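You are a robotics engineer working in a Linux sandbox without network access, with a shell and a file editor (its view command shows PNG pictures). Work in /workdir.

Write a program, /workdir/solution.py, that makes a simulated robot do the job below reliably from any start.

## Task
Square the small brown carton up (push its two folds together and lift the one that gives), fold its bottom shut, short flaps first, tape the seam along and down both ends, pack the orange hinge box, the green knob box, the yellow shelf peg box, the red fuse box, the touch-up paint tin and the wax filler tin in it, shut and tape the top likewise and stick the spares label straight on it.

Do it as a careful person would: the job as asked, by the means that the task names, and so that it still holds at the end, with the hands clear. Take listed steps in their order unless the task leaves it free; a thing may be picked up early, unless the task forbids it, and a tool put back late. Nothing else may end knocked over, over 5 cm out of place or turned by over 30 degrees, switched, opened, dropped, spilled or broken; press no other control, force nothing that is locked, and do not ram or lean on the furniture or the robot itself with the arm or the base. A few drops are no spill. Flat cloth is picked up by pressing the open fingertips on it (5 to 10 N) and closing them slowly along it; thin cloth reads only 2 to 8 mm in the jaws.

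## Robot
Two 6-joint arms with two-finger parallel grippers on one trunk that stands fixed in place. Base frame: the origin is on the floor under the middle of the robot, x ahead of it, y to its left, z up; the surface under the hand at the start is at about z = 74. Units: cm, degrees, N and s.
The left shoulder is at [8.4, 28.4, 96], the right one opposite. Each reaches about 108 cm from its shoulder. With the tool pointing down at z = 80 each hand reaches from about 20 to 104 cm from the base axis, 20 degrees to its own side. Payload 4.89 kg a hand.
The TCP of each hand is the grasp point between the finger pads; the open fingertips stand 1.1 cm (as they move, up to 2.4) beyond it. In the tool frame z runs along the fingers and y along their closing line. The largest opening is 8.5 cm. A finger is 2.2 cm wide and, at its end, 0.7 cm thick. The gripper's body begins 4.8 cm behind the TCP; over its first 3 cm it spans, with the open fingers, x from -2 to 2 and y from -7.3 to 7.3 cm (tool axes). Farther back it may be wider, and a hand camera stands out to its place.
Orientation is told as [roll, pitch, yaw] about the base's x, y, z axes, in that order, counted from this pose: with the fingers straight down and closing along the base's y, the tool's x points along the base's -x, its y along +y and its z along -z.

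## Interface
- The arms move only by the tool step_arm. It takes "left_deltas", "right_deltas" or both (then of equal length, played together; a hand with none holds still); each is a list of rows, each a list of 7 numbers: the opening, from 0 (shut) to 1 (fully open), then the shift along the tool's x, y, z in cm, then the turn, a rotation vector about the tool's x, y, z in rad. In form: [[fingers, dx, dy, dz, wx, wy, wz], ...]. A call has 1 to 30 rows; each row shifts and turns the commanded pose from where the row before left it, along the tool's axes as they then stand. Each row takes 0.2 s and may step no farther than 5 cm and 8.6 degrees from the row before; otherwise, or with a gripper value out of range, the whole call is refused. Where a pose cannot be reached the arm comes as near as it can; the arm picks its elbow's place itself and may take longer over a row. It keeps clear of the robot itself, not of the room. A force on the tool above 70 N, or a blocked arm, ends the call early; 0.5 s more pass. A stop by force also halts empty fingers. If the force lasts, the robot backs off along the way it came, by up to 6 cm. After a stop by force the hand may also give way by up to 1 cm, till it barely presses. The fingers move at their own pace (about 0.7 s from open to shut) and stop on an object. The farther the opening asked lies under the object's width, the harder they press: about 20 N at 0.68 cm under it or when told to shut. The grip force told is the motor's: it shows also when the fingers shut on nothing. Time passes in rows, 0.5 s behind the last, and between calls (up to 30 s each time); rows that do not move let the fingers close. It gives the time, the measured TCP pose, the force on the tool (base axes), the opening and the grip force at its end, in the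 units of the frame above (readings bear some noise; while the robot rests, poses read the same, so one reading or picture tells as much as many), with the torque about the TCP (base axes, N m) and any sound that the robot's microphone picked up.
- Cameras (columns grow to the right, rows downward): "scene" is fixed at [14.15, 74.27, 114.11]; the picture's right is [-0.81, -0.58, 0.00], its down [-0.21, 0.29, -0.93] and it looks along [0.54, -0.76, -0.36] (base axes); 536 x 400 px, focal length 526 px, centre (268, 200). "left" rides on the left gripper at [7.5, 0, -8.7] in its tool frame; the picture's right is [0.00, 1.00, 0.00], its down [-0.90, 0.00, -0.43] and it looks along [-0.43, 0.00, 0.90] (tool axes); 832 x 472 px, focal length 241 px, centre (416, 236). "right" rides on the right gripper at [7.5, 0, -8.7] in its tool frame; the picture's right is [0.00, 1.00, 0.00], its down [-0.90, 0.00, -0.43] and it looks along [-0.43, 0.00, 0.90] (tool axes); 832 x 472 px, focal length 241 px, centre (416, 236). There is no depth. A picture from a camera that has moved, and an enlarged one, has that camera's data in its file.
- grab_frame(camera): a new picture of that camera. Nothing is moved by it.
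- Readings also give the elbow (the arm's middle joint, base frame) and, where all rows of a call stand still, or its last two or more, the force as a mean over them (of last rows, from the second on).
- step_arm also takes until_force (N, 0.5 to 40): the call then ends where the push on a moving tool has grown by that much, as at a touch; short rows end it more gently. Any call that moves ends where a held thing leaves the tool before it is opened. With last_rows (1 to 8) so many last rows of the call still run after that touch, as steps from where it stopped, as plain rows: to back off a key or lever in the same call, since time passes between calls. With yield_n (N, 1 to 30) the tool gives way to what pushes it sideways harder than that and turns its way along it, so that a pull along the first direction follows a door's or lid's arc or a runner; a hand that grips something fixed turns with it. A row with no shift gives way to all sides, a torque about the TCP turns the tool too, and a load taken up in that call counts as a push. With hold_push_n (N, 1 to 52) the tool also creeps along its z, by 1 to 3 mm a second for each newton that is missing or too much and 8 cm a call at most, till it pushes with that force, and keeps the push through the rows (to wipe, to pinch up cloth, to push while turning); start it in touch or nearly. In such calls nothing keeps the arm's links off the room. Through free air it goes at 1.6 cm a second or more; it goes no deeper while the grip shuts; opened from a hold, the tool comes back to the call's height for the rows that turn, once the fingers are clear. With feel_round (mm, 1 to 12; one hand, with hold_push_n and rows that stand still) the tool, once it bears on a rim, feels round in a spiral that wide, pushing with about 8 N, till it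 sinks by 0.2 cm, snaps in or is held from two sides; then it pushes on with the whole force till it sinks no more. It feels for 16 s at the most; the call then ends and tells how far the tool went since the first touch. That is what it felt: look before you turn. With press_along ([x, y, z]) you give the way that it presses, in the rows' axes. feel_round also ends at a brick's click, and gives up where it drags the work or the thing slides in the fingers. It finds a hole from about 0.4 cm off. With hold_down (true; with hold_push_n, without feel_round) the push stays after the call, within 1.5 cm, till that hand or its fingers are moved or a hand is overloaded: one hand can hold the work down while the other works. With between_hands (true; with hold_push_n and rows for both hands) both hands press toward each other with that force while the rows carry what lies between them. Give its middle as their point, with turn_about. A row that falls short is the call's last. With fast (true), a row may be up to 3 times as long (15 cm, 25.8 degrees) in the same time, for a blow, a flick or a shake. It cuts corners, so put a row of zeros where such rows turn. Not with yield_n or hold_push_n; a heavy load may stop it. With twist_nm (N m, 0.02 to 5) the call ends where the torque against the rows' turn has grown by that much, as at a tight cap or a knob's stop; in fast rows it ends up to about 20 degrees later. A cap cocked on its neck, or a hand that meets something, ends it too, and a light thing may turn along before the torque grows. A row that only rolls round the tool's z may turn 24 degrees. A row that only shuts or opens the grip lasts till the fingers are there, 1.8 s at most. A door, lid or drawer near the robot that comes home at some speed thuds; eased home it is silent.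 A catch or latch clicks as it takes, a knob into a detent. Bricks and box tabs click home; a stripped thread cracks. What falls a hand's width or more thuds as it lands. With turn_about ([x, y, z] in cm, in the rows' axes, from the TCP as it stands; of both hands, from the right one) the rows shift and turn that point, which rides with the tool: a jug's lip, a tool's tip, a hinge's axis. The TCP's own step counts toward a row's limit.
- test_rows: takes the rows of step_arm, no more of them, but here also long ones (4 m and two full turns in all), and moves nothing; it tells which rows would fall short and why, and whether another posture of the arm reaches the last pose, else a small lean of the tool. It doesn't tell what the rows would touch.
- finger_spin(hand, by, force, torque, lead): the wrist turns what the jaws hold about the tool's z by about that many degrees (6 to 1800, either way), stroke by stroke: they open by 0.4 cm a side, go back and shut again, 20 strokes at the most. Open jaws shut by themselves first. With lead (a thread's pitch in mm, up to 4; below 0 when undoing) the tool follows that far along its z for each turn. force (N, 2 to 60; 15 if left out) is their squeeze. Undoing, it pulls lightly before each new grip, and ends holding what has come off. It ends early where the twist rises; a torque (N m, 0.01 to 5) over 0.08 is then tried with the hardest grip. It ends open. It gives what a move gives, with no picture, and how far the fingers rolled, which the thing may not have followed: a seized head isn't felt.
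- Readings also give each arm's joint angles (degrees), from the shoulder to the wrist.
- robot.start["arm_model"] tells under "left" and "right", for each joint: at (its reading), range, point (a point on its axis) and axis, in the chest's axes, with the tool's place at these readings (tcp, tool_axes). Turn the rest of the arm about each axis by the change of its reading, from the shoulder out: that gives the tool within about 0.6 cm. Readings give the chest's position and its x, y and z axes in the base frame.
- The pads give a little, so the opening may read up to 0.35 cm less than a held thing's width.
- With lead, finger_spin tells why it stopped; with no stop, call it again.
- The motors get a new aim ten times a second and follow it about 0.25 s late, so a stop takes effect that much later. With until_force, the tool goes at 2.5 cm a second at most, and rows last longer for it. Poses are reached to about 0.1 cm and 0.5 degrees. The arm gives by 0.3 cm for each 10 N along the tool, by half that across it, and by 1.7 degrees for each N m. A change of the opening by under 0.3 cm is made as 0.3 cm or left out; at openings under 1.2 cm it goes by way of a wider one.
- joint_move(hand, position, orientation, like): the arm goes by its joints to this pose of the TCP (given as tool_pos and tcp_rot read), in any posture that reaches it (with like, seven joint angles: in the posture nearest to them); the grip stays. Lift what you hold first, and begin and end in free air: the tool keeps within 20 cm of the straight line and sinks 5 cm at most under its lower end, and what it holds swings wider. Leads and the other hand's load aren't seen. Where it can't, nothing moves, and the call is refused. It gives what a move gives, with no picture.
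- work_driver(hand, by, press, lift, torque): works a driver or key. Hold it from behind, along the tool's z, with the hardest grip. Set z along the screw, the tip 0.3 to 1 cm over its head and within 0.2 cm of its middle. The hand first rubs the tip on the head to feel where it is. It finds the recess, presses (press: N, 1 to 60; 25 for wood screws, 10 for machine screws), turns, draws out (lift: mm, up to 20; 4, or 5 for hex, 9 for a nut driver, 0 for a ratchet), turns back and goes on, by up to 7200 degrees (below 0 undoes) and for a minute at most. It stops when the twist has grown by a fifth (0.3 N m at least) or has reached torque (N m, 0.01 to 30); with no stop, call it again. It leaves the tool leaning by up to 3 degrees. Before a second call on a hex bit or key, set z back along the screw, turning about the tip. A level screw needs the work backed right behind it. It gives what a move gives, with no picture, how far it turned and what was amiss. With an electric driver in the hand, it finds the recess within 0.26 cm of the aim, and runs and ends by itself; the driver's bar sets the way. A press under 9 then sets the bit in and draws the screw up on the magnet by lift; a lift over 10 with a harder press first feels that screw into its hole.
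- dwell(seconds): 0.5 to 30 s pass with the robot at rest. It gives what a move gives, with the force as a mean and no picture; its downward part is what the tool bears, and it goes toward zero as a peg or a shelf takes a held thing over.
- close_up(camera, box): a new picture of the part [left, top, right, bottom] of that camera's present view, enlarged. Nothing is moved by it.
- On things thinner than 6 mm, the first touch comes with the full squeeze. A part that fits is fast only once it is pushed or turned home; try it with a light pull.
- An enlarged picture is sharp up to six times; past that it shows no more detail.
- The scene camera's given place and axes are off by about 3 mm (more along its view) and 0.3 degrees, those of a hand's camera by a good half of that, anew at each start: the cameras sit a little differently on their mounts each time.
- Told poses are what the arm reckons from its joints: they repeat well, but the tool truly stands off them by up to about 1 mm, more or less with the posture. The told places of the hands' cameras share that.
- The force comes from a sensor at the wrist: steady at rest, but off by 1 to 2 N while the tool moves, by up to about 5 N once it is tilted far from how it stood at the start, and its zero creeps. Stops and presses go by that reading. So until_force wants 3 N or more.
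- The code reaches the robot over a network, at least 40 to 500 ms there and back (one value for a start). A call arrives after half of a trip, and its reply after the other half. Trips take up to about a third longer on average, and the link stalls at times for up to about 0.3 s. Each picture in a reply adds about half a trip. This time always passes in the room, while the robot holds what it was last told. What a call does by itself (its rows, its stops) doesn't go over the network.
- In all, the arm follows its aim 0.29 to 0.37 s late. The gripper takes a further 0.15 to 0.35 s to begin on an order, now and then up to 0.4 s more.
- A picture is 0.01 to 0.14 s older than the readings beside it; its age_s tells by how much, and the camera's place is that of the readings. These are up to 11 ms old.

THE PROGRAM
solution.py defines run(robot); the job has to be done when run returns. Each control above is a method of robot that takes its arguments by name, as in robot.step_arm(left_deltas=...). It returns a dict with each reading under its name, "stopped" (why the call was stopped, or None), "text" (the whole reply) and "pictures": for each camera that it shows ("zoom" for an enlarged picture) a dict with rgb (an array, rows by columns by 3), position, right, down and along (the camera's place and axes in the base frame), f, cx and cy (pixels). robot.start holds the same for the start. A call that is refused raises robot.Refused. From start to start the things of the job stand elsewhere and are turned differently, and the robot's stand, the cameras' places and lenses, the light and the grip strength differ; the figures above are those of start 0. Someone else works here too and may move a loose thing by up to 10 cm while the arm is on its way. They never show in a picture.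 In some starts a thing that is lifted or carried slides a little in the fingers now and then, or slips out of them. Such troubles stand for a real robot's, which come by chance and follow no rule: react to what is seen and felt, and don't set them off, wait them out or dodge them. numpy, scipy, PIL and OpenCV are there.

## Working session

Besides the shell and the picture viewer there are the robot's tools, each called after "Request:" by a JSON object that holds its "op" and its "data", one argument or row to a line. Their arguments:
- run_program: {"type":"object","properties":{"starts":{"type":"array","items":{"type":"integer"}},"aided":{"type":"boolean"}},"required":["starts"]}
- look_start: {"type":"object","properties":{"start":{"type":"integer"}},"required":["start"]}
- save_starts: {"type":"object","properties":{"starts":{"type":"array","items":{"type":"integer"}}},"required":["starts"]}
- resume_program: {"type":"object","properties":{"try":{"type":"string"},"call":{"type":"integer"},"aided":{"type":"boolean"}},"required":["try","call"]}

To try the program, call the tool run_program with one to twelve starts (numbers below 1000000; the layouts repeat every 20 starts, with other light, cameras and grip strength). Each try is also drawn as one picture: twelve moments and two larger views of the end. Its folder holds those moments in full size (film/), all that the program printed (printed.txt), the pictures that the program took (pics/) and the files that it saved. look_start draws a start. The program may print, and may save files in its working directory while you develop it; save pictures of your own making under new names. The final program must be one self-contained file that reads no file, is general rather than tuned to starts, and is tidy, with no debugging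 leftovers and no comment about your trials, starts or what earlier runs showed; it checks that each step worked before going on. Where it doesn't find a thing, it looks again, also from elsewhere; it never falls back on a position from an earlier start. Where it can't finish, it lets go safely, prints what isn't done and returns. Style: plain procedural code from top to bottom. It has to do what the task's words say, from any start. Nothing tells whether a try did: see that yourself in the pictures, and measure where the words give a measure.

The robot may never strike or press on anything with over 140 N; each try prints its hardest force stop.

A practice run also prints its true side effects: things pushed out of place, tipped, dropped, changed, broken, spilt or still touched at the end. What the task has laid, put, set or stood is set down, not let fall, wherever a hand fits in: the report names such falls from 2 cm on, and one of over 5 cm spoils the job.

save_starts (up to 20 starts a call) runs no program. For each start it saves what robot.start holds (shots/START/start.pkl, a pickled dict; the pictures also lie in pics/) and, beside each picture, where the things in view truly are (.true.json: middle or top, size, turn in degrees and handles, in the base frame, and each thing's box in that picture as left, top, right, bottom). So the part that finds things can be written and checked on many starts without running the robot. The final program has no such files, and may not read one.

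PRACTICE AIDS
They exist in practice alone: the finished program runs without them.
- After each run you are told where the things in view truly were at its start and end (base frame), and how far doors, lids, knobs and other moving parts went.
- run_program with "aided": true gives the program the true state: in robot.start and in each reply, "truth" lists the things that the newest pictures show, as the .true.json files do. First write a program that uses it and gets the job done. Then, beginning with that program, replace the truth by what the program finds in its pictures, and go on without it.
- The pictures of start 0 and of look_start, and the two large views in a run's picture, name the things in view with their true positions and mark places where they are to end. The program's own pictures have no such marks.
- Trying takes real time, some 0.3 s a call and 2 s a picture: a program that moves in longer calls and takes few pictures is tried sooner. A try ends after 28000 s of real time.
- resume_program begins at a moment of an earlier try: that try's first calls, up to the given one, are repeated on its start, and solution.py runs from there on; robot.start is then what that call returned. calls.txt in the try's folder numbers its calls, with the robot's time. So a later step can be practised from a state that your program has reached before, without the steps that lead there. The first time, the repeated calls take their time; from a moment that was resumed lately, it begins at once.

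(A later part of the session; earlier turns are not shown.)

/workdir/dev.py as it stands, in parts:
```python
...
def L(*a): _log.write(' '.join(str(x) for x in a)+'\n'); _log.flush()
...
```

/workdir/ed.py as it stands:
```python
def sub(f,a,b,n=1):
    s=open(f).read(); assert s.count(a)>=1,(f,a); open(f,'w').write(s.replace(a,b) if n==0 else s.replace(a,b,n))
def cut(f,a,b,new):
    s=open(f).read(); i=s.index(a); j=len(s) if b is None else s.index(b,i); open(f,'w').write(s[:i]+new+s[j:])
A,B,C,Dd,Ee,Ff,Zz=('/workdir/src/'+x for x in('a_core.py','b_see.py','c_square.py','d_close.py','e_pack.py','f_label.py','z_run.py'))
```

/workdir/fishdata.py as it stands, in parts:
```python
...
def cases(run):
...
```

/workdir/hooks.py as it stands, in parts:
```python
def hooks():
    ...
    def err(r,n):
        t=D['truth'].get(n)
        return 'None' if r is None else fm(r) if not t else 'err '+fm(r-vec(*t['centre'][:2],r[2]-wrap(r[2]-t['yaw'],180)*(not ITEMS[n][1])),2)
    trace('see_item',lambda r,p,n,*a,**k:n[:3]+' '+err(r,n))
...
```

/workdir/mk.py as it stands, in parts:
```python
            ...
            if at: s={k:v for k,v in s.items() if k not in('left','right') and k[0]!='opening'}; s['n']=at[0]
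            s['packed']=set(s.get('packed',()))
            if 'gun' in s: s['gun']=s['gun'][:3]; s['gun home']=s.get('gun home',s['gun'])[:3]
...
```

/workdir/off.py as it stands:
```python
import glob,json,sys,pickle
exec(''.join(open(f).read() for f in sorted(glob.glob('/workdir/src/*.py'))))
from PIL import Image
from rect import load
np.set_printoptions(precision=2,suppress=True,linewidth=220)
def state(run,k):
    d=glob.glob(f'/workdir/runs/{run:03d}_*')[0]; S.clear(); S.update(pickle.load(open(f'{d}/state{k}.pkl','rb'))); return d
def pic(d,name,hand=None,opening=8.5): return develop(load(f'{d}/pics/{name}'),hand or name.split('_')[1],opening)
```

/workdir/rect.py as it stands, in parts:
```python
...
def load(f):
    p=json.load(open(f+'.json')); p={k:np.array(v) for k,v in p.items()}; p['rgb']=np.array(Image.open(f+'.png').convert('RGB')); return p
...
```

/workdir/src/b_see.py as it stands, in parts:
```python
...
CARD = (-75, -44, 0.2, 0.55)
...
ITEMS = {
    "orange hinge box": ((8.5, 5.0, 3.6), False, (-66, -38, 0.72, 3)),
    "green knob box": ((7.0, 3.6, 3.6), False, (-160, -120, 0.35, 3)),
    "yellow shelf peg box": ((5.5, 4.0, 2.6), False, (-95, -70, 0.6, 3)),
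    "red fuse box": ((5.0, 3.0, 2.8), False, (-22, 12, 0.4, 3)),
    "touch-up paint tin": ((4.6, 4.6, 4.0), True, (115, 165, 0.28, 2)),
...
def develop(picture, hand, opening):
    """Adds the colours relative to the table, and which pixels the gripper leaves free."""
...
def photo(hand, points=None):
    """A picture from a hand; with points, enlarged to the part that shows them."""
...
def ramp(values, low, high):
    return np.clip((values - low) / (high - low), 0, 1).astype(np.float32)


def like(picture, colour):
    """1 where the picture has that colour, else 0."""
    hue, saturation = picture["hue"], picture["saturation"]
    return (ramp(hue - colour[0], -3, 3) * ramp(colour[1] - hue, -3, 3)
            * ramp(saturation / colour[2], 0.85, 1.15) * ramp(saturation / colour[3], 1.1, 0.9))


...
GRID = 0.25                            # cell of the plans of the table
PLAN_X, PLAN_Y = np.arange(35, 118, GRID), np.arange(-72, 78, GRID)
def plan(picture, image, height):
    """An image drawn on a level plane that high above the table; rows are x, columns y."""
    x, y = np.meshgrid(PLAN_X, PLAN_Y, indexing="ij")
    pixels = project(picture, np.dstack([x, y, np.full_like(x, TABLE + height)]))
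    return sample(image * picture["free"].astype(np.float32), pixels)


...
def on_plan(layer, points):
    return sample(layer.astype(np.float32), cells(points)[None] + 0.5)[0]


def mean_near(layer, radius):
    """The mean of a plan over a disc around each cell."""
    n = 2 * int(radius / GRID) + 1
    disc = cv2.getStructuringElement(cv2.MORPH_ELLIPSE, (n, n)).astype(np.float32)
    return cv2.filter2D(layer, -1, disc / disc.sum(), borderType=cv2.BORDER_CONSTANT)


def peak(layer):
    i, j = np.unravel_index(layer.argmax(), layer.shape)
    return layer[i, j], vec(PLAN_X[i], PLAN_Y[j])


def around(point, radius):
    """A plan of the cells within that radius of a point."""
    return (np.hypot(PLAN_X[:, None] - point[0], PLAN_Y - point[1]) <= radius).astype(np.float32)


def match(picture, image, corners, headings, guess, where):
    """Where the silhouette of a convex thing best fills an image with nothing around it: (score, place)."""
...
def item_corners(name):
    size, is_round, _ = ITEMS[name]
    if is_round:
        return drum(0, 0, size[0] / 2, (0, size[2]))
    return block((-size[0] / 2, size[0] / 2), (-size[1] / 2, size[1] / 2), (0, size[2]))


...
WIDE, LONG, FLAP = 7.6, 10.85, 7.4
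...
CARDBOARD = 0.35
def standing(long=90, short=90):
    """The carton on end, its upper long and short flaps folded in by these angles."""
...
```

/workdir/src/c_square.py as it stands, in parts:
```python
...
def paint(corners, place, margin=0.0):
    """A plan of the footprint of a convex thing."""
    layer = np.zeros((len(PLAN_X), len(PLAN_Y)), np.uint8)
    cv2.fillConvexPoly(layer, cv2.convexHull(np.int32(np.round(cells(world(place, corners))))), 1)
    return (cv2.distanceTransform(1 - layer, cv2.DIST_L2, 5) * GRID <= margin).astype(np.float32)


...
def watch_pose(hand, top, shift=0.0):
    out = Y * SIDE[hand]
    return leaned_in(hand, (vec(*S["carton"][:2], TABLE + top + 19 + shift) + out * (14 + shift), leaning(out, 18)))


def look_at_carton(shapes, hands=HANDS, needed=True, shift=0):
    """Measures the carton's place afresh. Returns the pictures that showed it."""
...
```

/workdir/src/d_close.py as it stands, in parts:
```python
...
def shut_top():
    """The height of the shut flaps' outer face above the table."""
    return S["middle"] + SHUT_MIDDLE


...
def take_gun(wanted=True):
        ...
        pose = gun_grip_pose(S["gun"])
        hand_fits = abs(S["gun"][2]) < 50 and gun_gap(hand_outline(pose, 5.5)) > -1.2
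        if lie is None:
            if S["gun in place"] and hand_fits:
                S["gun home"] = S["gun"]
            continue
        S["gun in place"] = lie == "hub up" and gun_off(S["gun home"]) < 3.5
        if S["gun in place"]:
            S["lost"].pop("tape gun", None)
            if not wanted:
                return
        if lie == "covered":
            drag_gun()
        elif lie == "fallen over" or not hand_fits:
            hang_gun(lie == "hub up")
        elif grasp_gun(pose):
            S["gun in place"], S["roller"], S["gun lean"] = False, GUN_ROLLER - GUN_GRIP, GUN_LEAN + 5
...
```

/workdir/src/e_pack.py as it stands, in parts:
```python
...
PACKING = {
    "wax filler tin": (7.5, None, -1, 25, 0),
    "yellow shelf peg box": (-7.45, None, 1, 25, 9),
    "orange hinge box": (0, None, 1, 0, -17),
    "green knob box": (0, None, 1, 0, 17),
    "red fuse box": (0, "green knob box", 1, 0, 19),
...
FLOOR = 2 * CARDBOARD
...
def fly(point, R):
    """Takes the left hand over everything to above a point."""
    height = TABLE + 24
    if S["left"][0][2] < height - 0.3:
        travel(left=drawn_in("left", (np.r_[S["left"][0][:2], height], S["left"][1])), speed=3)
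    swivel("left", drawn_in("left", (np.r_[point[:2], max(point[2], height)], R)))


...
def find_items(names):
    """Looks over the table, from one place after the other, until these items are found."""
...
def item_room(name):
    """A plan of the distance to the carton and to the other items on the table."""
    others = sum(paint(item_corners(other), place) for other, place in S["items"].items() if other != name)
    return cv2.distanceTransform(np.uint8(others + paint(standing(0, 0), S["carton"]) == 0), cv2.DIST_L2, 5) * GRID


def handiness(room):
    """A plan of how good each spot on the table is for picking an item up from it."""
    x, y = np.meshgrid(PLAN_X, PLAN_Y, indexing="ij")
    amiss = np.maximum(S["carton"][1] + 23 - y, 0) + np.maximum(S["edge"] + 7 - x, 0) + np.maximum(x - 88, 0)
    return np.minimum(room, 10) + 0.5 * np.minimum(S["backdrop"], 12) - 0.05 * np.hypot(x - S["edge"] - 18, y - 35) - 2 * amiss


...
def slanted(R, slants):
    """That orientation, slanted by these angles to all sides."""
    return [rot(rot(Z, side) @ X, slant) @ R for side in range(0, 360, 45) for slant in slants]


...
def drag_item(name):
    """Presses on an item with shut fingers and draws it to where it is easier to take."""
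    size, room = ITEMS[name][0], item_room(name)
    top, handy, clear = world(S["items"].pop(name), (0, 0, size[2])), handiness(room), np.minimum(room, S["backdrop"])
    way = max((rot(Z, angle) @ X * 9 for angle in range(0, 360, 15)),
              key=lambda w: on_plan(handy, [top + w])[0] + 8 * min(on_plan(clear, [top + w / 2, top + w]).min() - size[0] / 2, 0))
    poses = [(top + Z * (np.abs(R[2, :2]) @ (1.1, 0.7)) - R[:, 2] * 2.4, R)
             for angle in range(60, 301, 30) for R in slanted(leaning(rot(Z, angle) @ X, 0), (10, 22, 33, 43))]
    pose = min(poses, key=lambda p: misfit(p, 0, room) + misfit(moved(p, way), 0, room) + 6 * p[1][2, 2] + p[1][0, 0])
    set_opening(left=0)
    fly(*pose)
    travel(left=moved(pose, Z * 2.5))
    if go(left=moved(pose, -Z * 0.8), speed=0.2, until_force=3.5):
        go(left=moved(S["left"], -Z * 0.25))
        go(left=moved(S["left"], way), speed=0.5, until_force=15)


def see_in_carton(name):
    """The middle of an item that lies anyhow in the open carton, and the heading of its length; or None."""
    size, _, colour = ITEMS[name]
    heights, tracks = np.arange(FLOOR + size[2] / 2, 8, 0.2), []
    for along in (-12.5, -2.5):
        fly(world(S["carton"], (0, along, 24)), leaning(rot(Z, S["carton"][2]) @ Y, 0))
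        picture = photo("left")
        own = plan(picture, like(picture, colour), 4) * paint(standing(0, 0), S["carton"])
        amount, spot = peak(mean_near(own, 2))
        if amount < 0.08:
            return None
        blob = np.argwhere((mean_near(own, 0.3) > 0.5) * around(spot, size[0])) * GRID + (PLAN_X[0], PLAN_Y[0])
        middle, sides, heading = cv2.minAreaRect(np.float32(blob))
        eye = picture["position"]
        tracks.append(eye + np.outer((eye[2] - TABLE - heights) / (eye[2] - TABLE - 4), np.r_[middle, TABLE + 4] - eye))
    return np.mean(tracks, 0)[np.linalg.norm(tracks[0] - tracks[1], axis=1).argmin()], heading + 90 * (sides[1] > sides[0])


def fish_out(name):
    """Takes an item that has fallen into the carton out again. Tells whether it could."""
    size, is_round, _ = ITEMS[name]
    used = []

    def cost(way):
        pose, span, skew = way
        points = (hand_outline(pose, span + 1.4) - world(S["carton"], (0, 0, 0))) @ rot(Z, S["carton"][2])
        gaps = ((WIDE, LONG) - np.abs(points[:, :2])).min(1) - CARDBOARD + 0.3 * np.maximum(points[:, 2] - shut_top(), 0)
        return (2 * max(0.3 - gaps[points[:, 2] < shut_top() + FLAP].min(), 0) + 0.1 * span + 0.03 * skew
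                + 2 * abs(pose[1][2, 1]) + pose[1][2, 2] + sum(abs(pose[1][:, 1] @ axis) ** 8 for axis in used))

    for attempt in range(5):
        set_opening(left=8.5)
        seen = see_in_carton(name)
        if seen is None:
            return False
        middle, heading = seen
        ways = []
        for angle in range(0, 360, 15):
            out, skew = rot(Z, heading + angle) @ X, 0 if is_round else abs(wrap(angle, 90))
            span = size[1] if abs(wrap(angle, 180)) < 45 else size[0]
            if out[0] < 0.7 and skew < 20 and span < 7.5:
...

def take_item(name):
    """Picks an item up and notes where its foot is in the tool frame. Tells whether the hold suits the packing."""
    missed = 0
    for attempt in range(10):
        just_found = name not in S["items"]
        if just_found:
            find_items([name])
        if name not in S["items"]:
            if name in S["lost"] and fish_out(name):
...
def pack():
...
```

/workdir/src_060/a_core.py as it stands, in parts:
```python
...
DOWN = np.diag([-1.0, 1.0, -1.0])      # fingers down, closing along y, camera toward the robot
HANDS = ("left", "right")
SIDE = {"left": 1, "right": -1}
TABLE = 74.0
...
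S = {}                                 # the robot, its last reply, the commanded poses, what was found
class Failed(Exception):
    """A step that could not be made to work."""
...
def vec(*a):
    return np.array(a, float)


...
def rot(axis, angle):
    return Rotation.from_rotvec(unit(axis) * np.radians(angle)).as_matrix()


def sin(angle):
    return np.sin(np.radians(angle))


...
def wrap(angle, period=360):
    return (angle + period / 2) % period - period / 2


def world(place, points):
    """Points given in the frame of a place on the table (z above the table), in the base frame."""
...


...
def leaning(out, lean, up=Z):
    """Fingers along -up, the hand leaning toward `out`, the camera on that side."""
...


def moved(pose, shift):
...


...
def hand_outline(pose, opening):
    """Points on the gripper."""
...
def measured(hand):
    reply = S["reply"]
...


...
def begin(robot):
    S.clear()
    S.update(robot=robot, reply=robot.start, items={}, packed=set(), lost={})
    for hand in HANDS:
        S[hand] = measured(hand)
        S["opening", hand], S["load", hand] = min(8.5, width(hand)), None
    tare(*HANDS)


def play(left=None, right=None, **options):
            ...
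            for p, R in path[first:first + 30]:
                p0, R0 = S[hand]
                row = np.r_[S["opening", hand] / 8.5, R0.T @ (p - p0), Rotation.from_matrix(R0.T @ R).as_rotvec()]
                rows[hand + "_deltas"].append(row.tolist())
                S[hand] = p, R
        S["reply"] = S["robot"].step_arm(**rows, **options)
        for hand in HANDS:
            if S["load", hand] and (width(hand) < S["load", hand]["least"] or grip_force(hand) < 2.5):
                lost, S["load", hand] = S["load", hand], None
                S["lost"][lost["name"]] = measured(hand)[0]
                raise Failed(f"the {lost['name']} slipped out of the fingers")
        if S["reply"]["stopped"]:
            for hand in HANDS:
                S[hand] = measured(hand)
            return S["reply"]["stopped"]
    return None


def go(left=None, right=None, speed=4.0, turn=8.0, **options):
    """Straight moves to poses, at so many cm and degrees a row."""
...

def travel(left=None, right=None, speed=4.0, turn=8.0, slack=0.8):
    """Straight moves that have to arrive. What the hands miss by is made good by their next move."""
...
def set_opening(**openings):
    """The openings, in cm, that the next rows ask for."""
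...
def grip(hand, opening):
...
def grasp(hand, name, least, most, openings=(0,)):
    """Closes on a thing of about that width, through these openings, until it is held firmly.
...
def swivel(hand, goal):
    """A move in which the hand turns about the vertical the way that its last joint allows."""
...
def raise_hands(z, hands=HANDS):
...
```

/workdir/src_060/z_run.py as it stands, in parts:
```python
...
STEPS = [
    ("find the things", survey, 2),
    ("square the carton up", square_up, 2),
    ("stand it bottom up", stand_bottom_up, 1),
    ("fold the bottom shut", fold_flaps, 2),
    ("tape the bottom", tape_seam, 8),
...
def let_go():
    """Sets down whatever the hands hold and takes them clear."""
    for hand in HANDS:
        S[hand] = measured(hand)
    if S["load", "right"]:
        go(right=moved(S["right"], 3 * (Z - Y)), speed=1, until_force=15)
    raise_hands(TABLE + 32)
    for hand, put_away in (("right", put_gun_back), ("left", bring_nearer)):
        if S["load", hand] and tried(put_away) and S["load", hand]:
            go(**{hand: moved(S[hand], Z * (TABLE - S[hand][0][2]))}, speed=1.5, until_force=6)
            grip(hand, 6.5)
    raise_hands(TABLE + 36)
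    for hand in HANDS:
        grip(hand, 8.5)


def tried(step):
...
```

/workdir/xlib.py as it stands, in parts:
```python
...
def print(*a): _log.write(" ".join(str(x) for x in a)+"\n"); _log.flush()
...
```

```bash
cd /workdir && cat > t6.py <<'EOF'
from fishdata import *
cs=cases(61); seen=set()
for c in cs:
    key=(c['d'],c['name'],c['true'][:10])
    if key in seen or len(c['pics'])<2 or not c['true'].strip(): continue
    seen.add(key)
    if sum(k[:2]==key[:2] for k in seen)>2: continue
    S.clear(); S.update(c['tc']); S['middle']=5.4; S['carton']=c['carton']
    p=develop(load(c['pics'][1][:-4]),'left',8.5); size,rnd,colour=ITEMS[c['name']]
    t=vec(*map(float,c['true'].split()[1].split(','))); h=t[2]+size[2]/2
    own=plan(p,like(p,colour)*(1-like(p,CARD))*ramp(p['light'],-2,-1.5),h)*paint(standing(0,0),S['carton'])
    amount,spot=peak(mean_near(own,size[0]/2))
    mask=np.uint8((mean_near(own,0.3)>0.5)*around(spot,size[0]))
    mask=cv2.morphologyEx(mask,cv2.MORPH_CLOSE,np.ones((3,3),np.uint8))
    n,lab=cv2.connectedComponents(mask); 
    for variant in (mask,lab==1+np.bincount(lab.ravel())[1:].argmax()):
        blob=np.argwhere(variant)*GRID+(PLAN_X[0],PLAN_Y[0])
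        m,sides,hd=cv2.minAreaRect(np.float32(blob))
        print(c['d'][-2:],c['name'][:3],'%.2f'%amount,'err',(m-world(c['carton'],t)[:2]).round(1),np.round(sides,1),'h%.0f'%wrap(hd+90*(sides[1]>sides[0]),180),end=' | ')
    print(c['true'].strip()[4:])
EOF
python3 t6.py
```

```text
20 wax 0.37 err [-0.  -0.2] [3.7 3.5] h45 | 20 wax 0.37 err [-0.  -0.2] [3.7 3.5] h45 | 1.2,6.0,1.9 y136 t0
20 yel 0.20 err [1.6 0.2] [1.2 5.4] h-82 | 20 yel 0.20 err [1.6 0.2] [1.2 5.4] h-82 | -0.7,-0.2,1.7 y-81 t0
20 ora 0.57 err [-0.2  0.1] [4.2 9.1] h-54 | 20 ora 0.57 err [-0.2  0.1] [4.2 9.1] h-54 | 3.2,-1.7,4.2 y-56 t90
20 ora 0.56 err [-0.3  0.2] [4.1 9.1] h-49 | 20 ora 0.56 err [-0.3  0.2] [4.1 9.1] h-49 | 3.1,-1.8,4.3 y-48 t90
21 wax 0.30 err [0.9 0.2] [3.8 2.8] h-90 | 21 wax 0.30 err [0.9 0.2] [3.8 2.8] h-90 | -1.9,4.8,1.9 y-68 t0
21 wax 0.26 err [0.7 0.2] [3.8 2.8] h-90 | 21 wax 0.26 err [ 0.8 -0.2] [3.  2.6] h30 | -1.7,4.8,1.9 y-68 t0
27 wax 0.44 err [0.2 0.1] [3.8 3.5] h-90 | 27 wax 0.44 err [0.2 0.1] [3.8 3.5] h-90 | 1.0,1.4,1.8 y-45 t5
27 wax 0.39 err [0.  0.1] [3.8 3.5] h-90 | 27 wax 0.39 err [-0.2  0.3] [3.9 3.3] h69 | 2.2,0.1,1.6 y-45 t0
27 yel 0.88 err [0.2 0.3] [4.4 5.9] h-59 | 27 yel 0.88 err [0.2 0.3] [4.4 5.9] h-59 | -3.8,-4.3,2.0 y122 t180
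27 ora 0.18 err [ 1.6 -0.3] [9.4 4.6] h77 | 27 ora 0.18 err [ 1.6 -0.3] [9.4 4.6] h77 | 2.2,-0.1,2.5 y-126 t0
27 ora 0.18 err [ 1.7 -0.3] [9.5 4.2] h75 | 27 ora 0.18 err [ 1.7 -0.3] [9.5 4.2] h75 | 2.3,-0.1,2.5 y-126 t0
27 gre 0.23 err [-0.   0.1] [6.8 3.5] h-90 | 27 gre 0.23 err [-0.   0.1] [6.8 3.5] h-90 | 3.4,-0.1,2.3 y-92 t90
27 gre 0.23 err [0.  0.2] [7.  3.8] h-90 | 27 gre 0.23 err [0.  0.2] [7.  3.8] h-90 | 4.0,-0.1,2.3 y-90 t90
27 red 0.27 err [0.  0.1] [4.9 3. ] h45 | 27 red 0.27 err [ 0.7 -0.5] [5.  1.1] h47 | 0.4,1.9,5.7 y-133 t0
34 wax 0.25 err [0.9 0.4] [1.6 3.8] h-65 | 34 wax 0.25 err [0.9 0.4] [1.6 3.8] h-65 | -0.8,0.8,1.6 y112 t0
34 yel 0.29 err [0.2 0.9] [3.2 6.1] h-2 | 34 yel 0.29 err [-0.2  1.2] [5.8 2. ] h16 | 2.5,0.5,1.8 y14 t6
34 yel 0.27 err [0.1 0.2] [4.2 5.8] h0 | 34 yel 0.27 err [-0.1  1.4] [5.6 1.7] h5 | 3.7,0.4,1.6 y8 t0
85 wax 0.27 err [-0.8  0. ] [2.6 3.8] h-75 | 85 wax 0.27 err [-1.3  1. ] [3.3 1.4] h55 | 0.4,6.0,1.9 y-131 t0
85 wax 0.30 err [-0.8 -0.1] [2.7 3.8] h-61 | 85 wax 0.30 err [-1.5  0.5] [2.5 1.2] h-90 | 0.3,6.0,1.9 y-131 t0
85 yel 0.69 err [-0.1 -0.1] [3.2 5.8] h-79 | 85 yel 0.69 err [-0.1 -0.1] [3.2 5.8] h-79 | -5.4,2.9,2.7 y-82 t91
85 ora 0.18 err [-0.1  0.1] [5.3 8.8] h-83 | 85 ora 0.18 err [-0.1  0.1] [5.3 8.8] h-83 | 0.8,0.0,2.5 y-84 t0
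85 gre 0.30 err [-0.5  0.5] [7.2 3.8] h-90 | 85 gre 0.30 err [-0.5  0.5] [7.2 3.8] h-90 | 1.9,1.0,3.5 y98 t25
85 gre 0.29 err [-0.2  0.6] [3.8 6.8] h-90 | 85 gre 0.29 err [-0.2  0.6] [3.8 6.8] h-90 | 1.9,0.7,3.4 y96 t24
```

```bash
cd /workdir && cat > t6.py <<'EOF'
from fishdata import *
cs=cases(61); seen=set()
for c in cs:
    key=(c['d'],c['name'],c['true'][:10])
    if key in seen or len(c['pics'])<2 or not c['true'].strip(): continue
    seen.add(key)
    if sum(k[:2]==key[:2] for k in seen)>2: continue
    S.clear(); S.update(c['tc']); S['middle']=5.4; S['carton']=c['carton']
    p=develop(load(c['pics'][1][:-4]),'left',8.5); size,rnd,colour=ITEMS[c['name']]
    t=vec(*map(float,c['true'].split()[1].split(',')))
    own=like(p,colour)*(1-like(p,CARD))*ramp(p['light'],-2,-1.5)
    solid=np.maximum(own,ramp(p['saturation'],0.28,0.18)*ramp(p['light'],-1.5,-1))
    amount,spot=peak(mean_near(plan(p,own,4),size[0]/2)*paint(standing(0,0),S['carton']))
    flat=item_corners(c['name'])-Z*size[2]/2
    res=[]
    for lie in ([flat] if rnd else [flat,flat[:,[0,2,1]]]):
        res.append(match(p,solid,lie+Z*3,[0] if rnd else range(0,180,6),spot,around(spot,3.5)))
    k=int(np.argmax([r[0] for r in res])); sc,pl=res[k]; eye=p['position']
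    m=eye+(np.r_[pl[:2],TABLE+3]-eye)*(eye[2]-TABLE-t[2])/(eye[2]-TABLE-3)
    print(c['d'][-2:],c['name'][:3],'%.2f'%amount,[round(float(r[0]),2) for r in res],'lie',k,'err',(m-world(c['carton'],t))[:2].round(1),'h%.0f'%wrap(pl[2],180),'|',c['true'].strip()[4:])
EOF
python3 t6.py
```

```text
20 wax 0.34 [0.75] lie 0 err [-0.  -0.2] h0 | 1.2,6.0,1.9 y136 t0
20 yel 0.19 [0.65, 0.6] lie 0 err [0.2 0. ] h-90 | -0.7,-0.2,1.7 y-81 t0
20 ora 0.61 [0.73, 0.88] lie 1 err [0.  0.2] h-54 | 3.2,-1.7,4.2 y-56 t90
20 ora 0.61 [0.72, 0.88] lie 1 err [-0.3  0.3] h-48 | 3.1,-1.8,4.3 y-48 t90
21 wax 0.28 [0.74] lie 0 err [0.2 0.1] h0 | -1.9,4.8,1.9 y-68 t0
21 wax 0.24 [0.69] lie 0 err [0.2 0.4] h0 | -1.7,4.8,1.9 y-68 t0
27 wax 0.41 [0.75] lie 0 err [0.  0.1] h0 | 1.0,1.4,1.8 y-45 t5
27 wax 0.36 [0.7] lie 0 err [0.1 0.3] h0 | 2.2,0.1,1.6 y-45 t0
27 yel 0.87 [0.85, 0.81] lie 0 err [ 0.1 -0. ] h-60 | -3.8,-4.3,2.0 y122 t180
27 ora 0.18 [0.69, 0.72] lie 1 err [ 0.5 -0.1] h54 | 2.2,-0.1,2.5 y-126 t0
27 ora 0.18 [0.69, 0.74] lie 1 err [ 0.4 -0.1] h54 | 2.3,-0.1,2.5 y-126 t0
27 gre 0.23 [0.76, 0.76] lie 0 err [0.1 0.1] h84 | 3.4,-0.1,2.3 y-92 t90
27 gre 0.24 [0.74, 0.74] lie 0 err [0.2 0.1] h84 | 4.0,-0.1,2.3 y-90 t90
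27 red 0.27 [0.58, 0.59] lie 1 err [0.1 0.3] h54 | 0.4,1.9,5.7 y-133 t0
34 wax 0.23 [0.69] lie 0 err [0.2 0. ] h0 | -0.8,0.8,1.6 y112 t0
34 yel 0.28 [0.73, 0.68] lie 0 err [ 0.3 -0.2] h18 | 2.5,0.5,1.8 y14 t6
34 yel 0.27 [0.74, 0.68] lie 0 err [ 0.1 -0.1] h6 | 3.7,0.4,1.6 y8 t0
85 wax 0.25 [0.56] lie 0 err [-0.2  0.1] h0 | 0.4,6.0,1.9 y-131 t0
85 wax 0.29 [0.6] lie 0 err [-0.1  0.1] h0 | 0.3,6.0,1.9 y-131 t0
85 yel 0.69 [0.69, 0.88] lie 1 err [-0.2 -0.2] h-78 | -5.4,2.9,2.7 y-82 t91
85 ora 0.18 [0.66, 0.65] lie 0 err [-0.   0.1] h-84 | 0.8,0.0,2.5 y-84 t0
85 gre 0.32 [0.81, 0.81] lie 0 err [-0.1  0.4] h-84 | 1.9,1.0,3.5 y98 t25
85 gre 0.30 [0.81, 0.81] lie 0 err [-0.4  0.6] h-90 | 1.9,0.7,3.4 y96 t24
```

```bash
cd /workdir && cat > p1.py <<'EOF'
from ed import *
cut(Ee,'def see_in_carton(name):','def take_item(name):','''def see_in_carton(name):
    """The middle of an item that lies anyhow in the open carton, and its heading; or None."""
    size, is_round, colour = ITEMS[name]
    heights, sights = np.arange(FLOOR + size[2] / 2, 8, 0.2), []
    set_opening(left=8.5)
    for across in (-5, 5):
        fly(world(S["carton"], (across, -2, 24)), leaning(rot(Z, S["carton"][2]) @ Y, 0))
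        picture = photo("left")
        own = like(picture, colour) * (1 - like(picture, CARD)) * ramp(picture["light"], -2.4, -1.8)
        pale = ramp(picture["saturation"], 0.28, 0.18) * ramp(picture["light"], -1.5, -1)
        amount, spot = peak(mean_near(plan(picture, own, 3), size[0] / 2) * paint(standing(0, 0), S["carton"]))
        if amount < 0.07:
            return None
        place = match(picture, np.maximum(own, pale), item_corners(name) + Z * (3 - size[2] / 2),
                      [0] if is_round else range(0, 180, 6), spot, around(spot, 3.5))[1]
        ray = world(place, Z * 3) - picture["position"]
        sights.append(world(place, Z * 3) + np.outer(heights - 3, ray / ray[2]))
    return np.mean(sights, 0)[np.linalg.norm(sights[0] - sights[1], axis=1).argmin()], place[2]


def fish_out(name):
    """Takes an item that has fallen into the carton out again. Tells whether it could."""
    size, is_round, _ = ITEMS[name]
    used = []

    def cost(way):
        (p, R), span, skew = way
        points = (hand_outline((p, R), span + 1.4) - world(S["carton"], (0, 0, 0))) @ rot(Z, S["carton"][2])
        gaps = ((WIDE, LONG) - np.abs(points[:, :2])).min(1) - CARDBOARD + 0.3 * np.maximum(points[:, 2] - shut_top(), 0)
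        return (2 * max(0.3 - gaps[points[:, 2] < shut_top() + FLAP].min(), 0) + 0.1 * span + 0.05 * skew
                + 3 * abs(R[2, 1]) + R[2, 2] + sum((R[:, 1] @ axis) ** 8 for axis in used))

    for attempt in range(4):
        seen = see_in_carton(name)
        if seen is None:
            return False
        tip, ways = seen[0] - Z * 0.6, []
        for angle in range(0, 360, 15):
            out, skew = rot(Z, seen[1] + angle) @ X, 0 if is_round else abs(wrap(angle, 90))
            span = size[1] if abs(wrap(angle, 180)) < 45 else size[0]
            if out[0] < 0.7 and skew < 20 and span < 7.5:
                ways += [((tip - R[:, 2] * 2, R), span, skew) for R in slanted(leaning(out, 0), (4, 12, 20, 28))]
        pose, span, _ = min(ways, key=cost)
        used.append(pose[1][:, 1])
        near = moved(pose, Z * 2 - pose[1][:, 2] * 2)
        set_opening(left=span + 1.4)
        fly(*near)
        if not go(left=near, until_force=8):
            go(left=pose, speed=0.3, until_force=5)
        deep_enough = S["left"][0][2] < pose[0][2] + 1
        if deep_enough and grasp("left", name, size[2] - 0.5, span + 1, np.arange(span + 0.7, size[2] - 1, -0.32)):
            S["load", "left"].update(span=span, foot=pose[1].T @ (seen[0] - Z * size[2] / 2 - S["left"][0]))
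            travel(left=near, speed=1, slack=4)
            return True
        travel(left=near, speed=1.5, slack=4)
    return False


''')
sub(Ee,'''    way = max((rot(Z, angle) @ X * 9 for angle in range(0, 360, 15)),
              key=lambda w: on_plan(handy, [top + w])[0] + 8 * min(on_plan(clear, [top + w / 2, top + w]).min() - size[0] / 2, 0))
''','''
    def merit(angle):
        """Sideways is best, since an item that stands on its narrow side then topples flat."""
        path = world(place, np.outer((4.5, 9), rot(Z, angle) @ X))
        return on_plan(handy, path)[1] + 8 * min(on_plan(clear, path).min() - size[0] / 2, 0) + 5 * abs(sin(angle))

    way = rot(Z, place[2] + max(range(0, 360, 15), key=merit)) @ X * 9
''')
sub(Ee,'''    size, room = ITEMS[name][0], item_room(name)
    top, handy, clear = world(S["items"].pop(name), (0, 0, size[2])), handiness(room), np.minimum(room, S["backdrop"])
''','''    size, room, place = ITEMS[name][0], item_room(name), S["items"].pop(name)
    top, handy, clear = world(place, Z * size[2]), handiness(room), np.minimum(room, S["backdrop"])
''')
sub(Ee,'''    travel(left=moved(pose, Z * 2.5))
''','''    travel(left=moved(pose, Z * (size[0] - size[2] + 1)))
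''')
sub(Zz,'''    raise_hands(TABLE + 36)
    for hand in HANDS:
        grip(hand, 8.5)
''','''    raise_hands(TABLE + 36)
    for hand in HANDS:
        grip(hand, 8.5)
        swivel(hand, (vec(60, 4 + 28 * SIDE[hand], TABLE + 38), DOWN))
''')
sub(A,'items={}, packed=set(), lost={})','items={}, packed=set(), lost=set())')
sub(A,'''                lost, S["load", hand] = S["load", hand], None
                S["lost"][lost["name"]] = measured(hand)[0]
                raise Failed(f"the {lost['name']} slipped out of the fingers")''','''                name, S["load", hand] = S["load", hand]["name"], None
                S["lost"].add(name)
                raise Failed(f"the {name} slipped out of the fingers")''')
sub(Dd,'S["lost"].pop("tape gun", None)','S["lost"].discard("tape gun")')
sub('/workdir/mk.py',"s['packed']=set(s.get('packed',()))","s['packed']=set(s.get('packed',())); s['lost']=set(s['lost'])")
EOF
python3 p1.py && cat > tmp_exp.py <<'EOF'

# test rig: one item is let go over the carton, orange and yellow are tumbled on the table
_put=put_in
def put_in():
    name=S["load","left"]["name"]
    g=D.setdefault('g',np.random.default_rng(int(abs(S['carton'][0]*1e4+S['carton'][1]*1e3))))
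    if 'plan' not in D: D['plan']={n:'in' for n in g.choice(list(PACKING),2,replace=False)}; [D['plan'].setdefault(n,'table') for n in list(PACKING)[1:3]]; L('PLAN',D['plan'])
    how=D['plan'].pop(name,None)
    if not how: return _put()
    along,base,side,lean,tilt=PACKING[name]; keep=S["load","left"]
    if how=='in': fly(world(S['carton'],(g.uniform(-2.5,2.5),g.uniform(min(along,0),6.5),0)),rot(Z,S['carton'][2]+g.uniform(-25,25))@leaning(Y*side,lean))
    else:
        spot=peak(handiness(item_room(name)))[1]; R=rot(Z,g.uniform(-60,60))@(rot(X,60)@DOWN if keep['span']==ITEMS[name][0][1] else rot(Y,-35)@DOWN@rot(Y,-25))
        fly(np.r_[spot,0],R); travel(left=(np.r_[spot,TABLE+8],R),slack=4)
    L('DROP',how,name,'call',D['n']); grip('left',keep['span']+2); S['lost'].add(name)
    raise Failed('rig')
STEPS[6]=('pack it',pack,9)
EOF
python3 mk.py 6 x; sed -i "s/'None' if r is None else fm(r) if not t else 'err '+/'None' if r is None else fm(r) if not t else 't%.0f err '%t['tilt']+/" hooks.py; python3 mk.py 6 x; sed -n '/^def drag_item/,/^def see_in/p' src/e_pack.py
```

```text
def drag_item(name):
    """Presses on an item with shut fingers and draws it to where it is easier to take."""
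    size, room, place = ITEMS[name][0], item_room(name), S["items"].pop(name)
    top, handy, clear = world(place, Z * size[2]), handiness(room), np.minimum(room, S["backdrop"])

    def merit(angle):
        """Sideways is best, since an item that stands on its narrow side then topples flat."""
        path = world(place, np.outer((4.5, 9), rot(Z, angle) @ X))
        return on_plan(handy, path)[1] + 8 * min(on_plan(clear, path).min() - size[0] / 2, 0) + 5 * abs(sin(angle))

    way = rot(Z, place[2] + max(range(0, 360, 15), key=merit)) @ X * 9
    poses = [(top + Z * (np.abs(R[2, :2]) @ (1.1, 0.7)) - R[:, 2] * 2.4, R)
             for angle in range(60, 301, 30) for R in slanted(leaning(rot(Z, angle) @ X, 0), (10, 22, 33, 43))]
    pose = min(poses, key=lambda p: misfit(p, 0, room) + misfit(moved(p, way), 0, room) + 6 * p[1][2, 2] + p[1][0, 0])
    set_opening(left=0)
    fly(*pose)
    travel(left=moved(pose, Z * (size[0] - size[2] + 1)))
    if go(left=moved(pose, -Z * 0.8), speed=0.2, until_force=3.5):
        go(left=moved(S["left"], -Z * 0.25))
        go(left=moved(S["left"], way), speed=0.5, until_force=15)


def see_in_carton(name):
```

```bash
cd /workdir && cat >> tmp_exp.py <<'EOF'
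def pack_():
    if 'far' not in D:
        D['far']=1; look_at_carton([standing(0,0)]); travel(right=watch_pose("right",18,8)); find_items(list(PACKING))
        n=max(S['items'],key=lambda n:S['items'][n][0]); x=S['items'][n][0]
        if x>94:
            h=handiness; globals()['handiness']=lambda room:-5*np.abs(PLAN_X[:,None]-x-9)+0*PLAN_Y
            try: L('PUSH OUT',n,x); drag_item(n)
            finally: globals()['handiness']=h
    pack()
STEPS[6]=('pack it',pack_,9)
EOF
python3 mk.py 6 x
```

```text
(no output)
```

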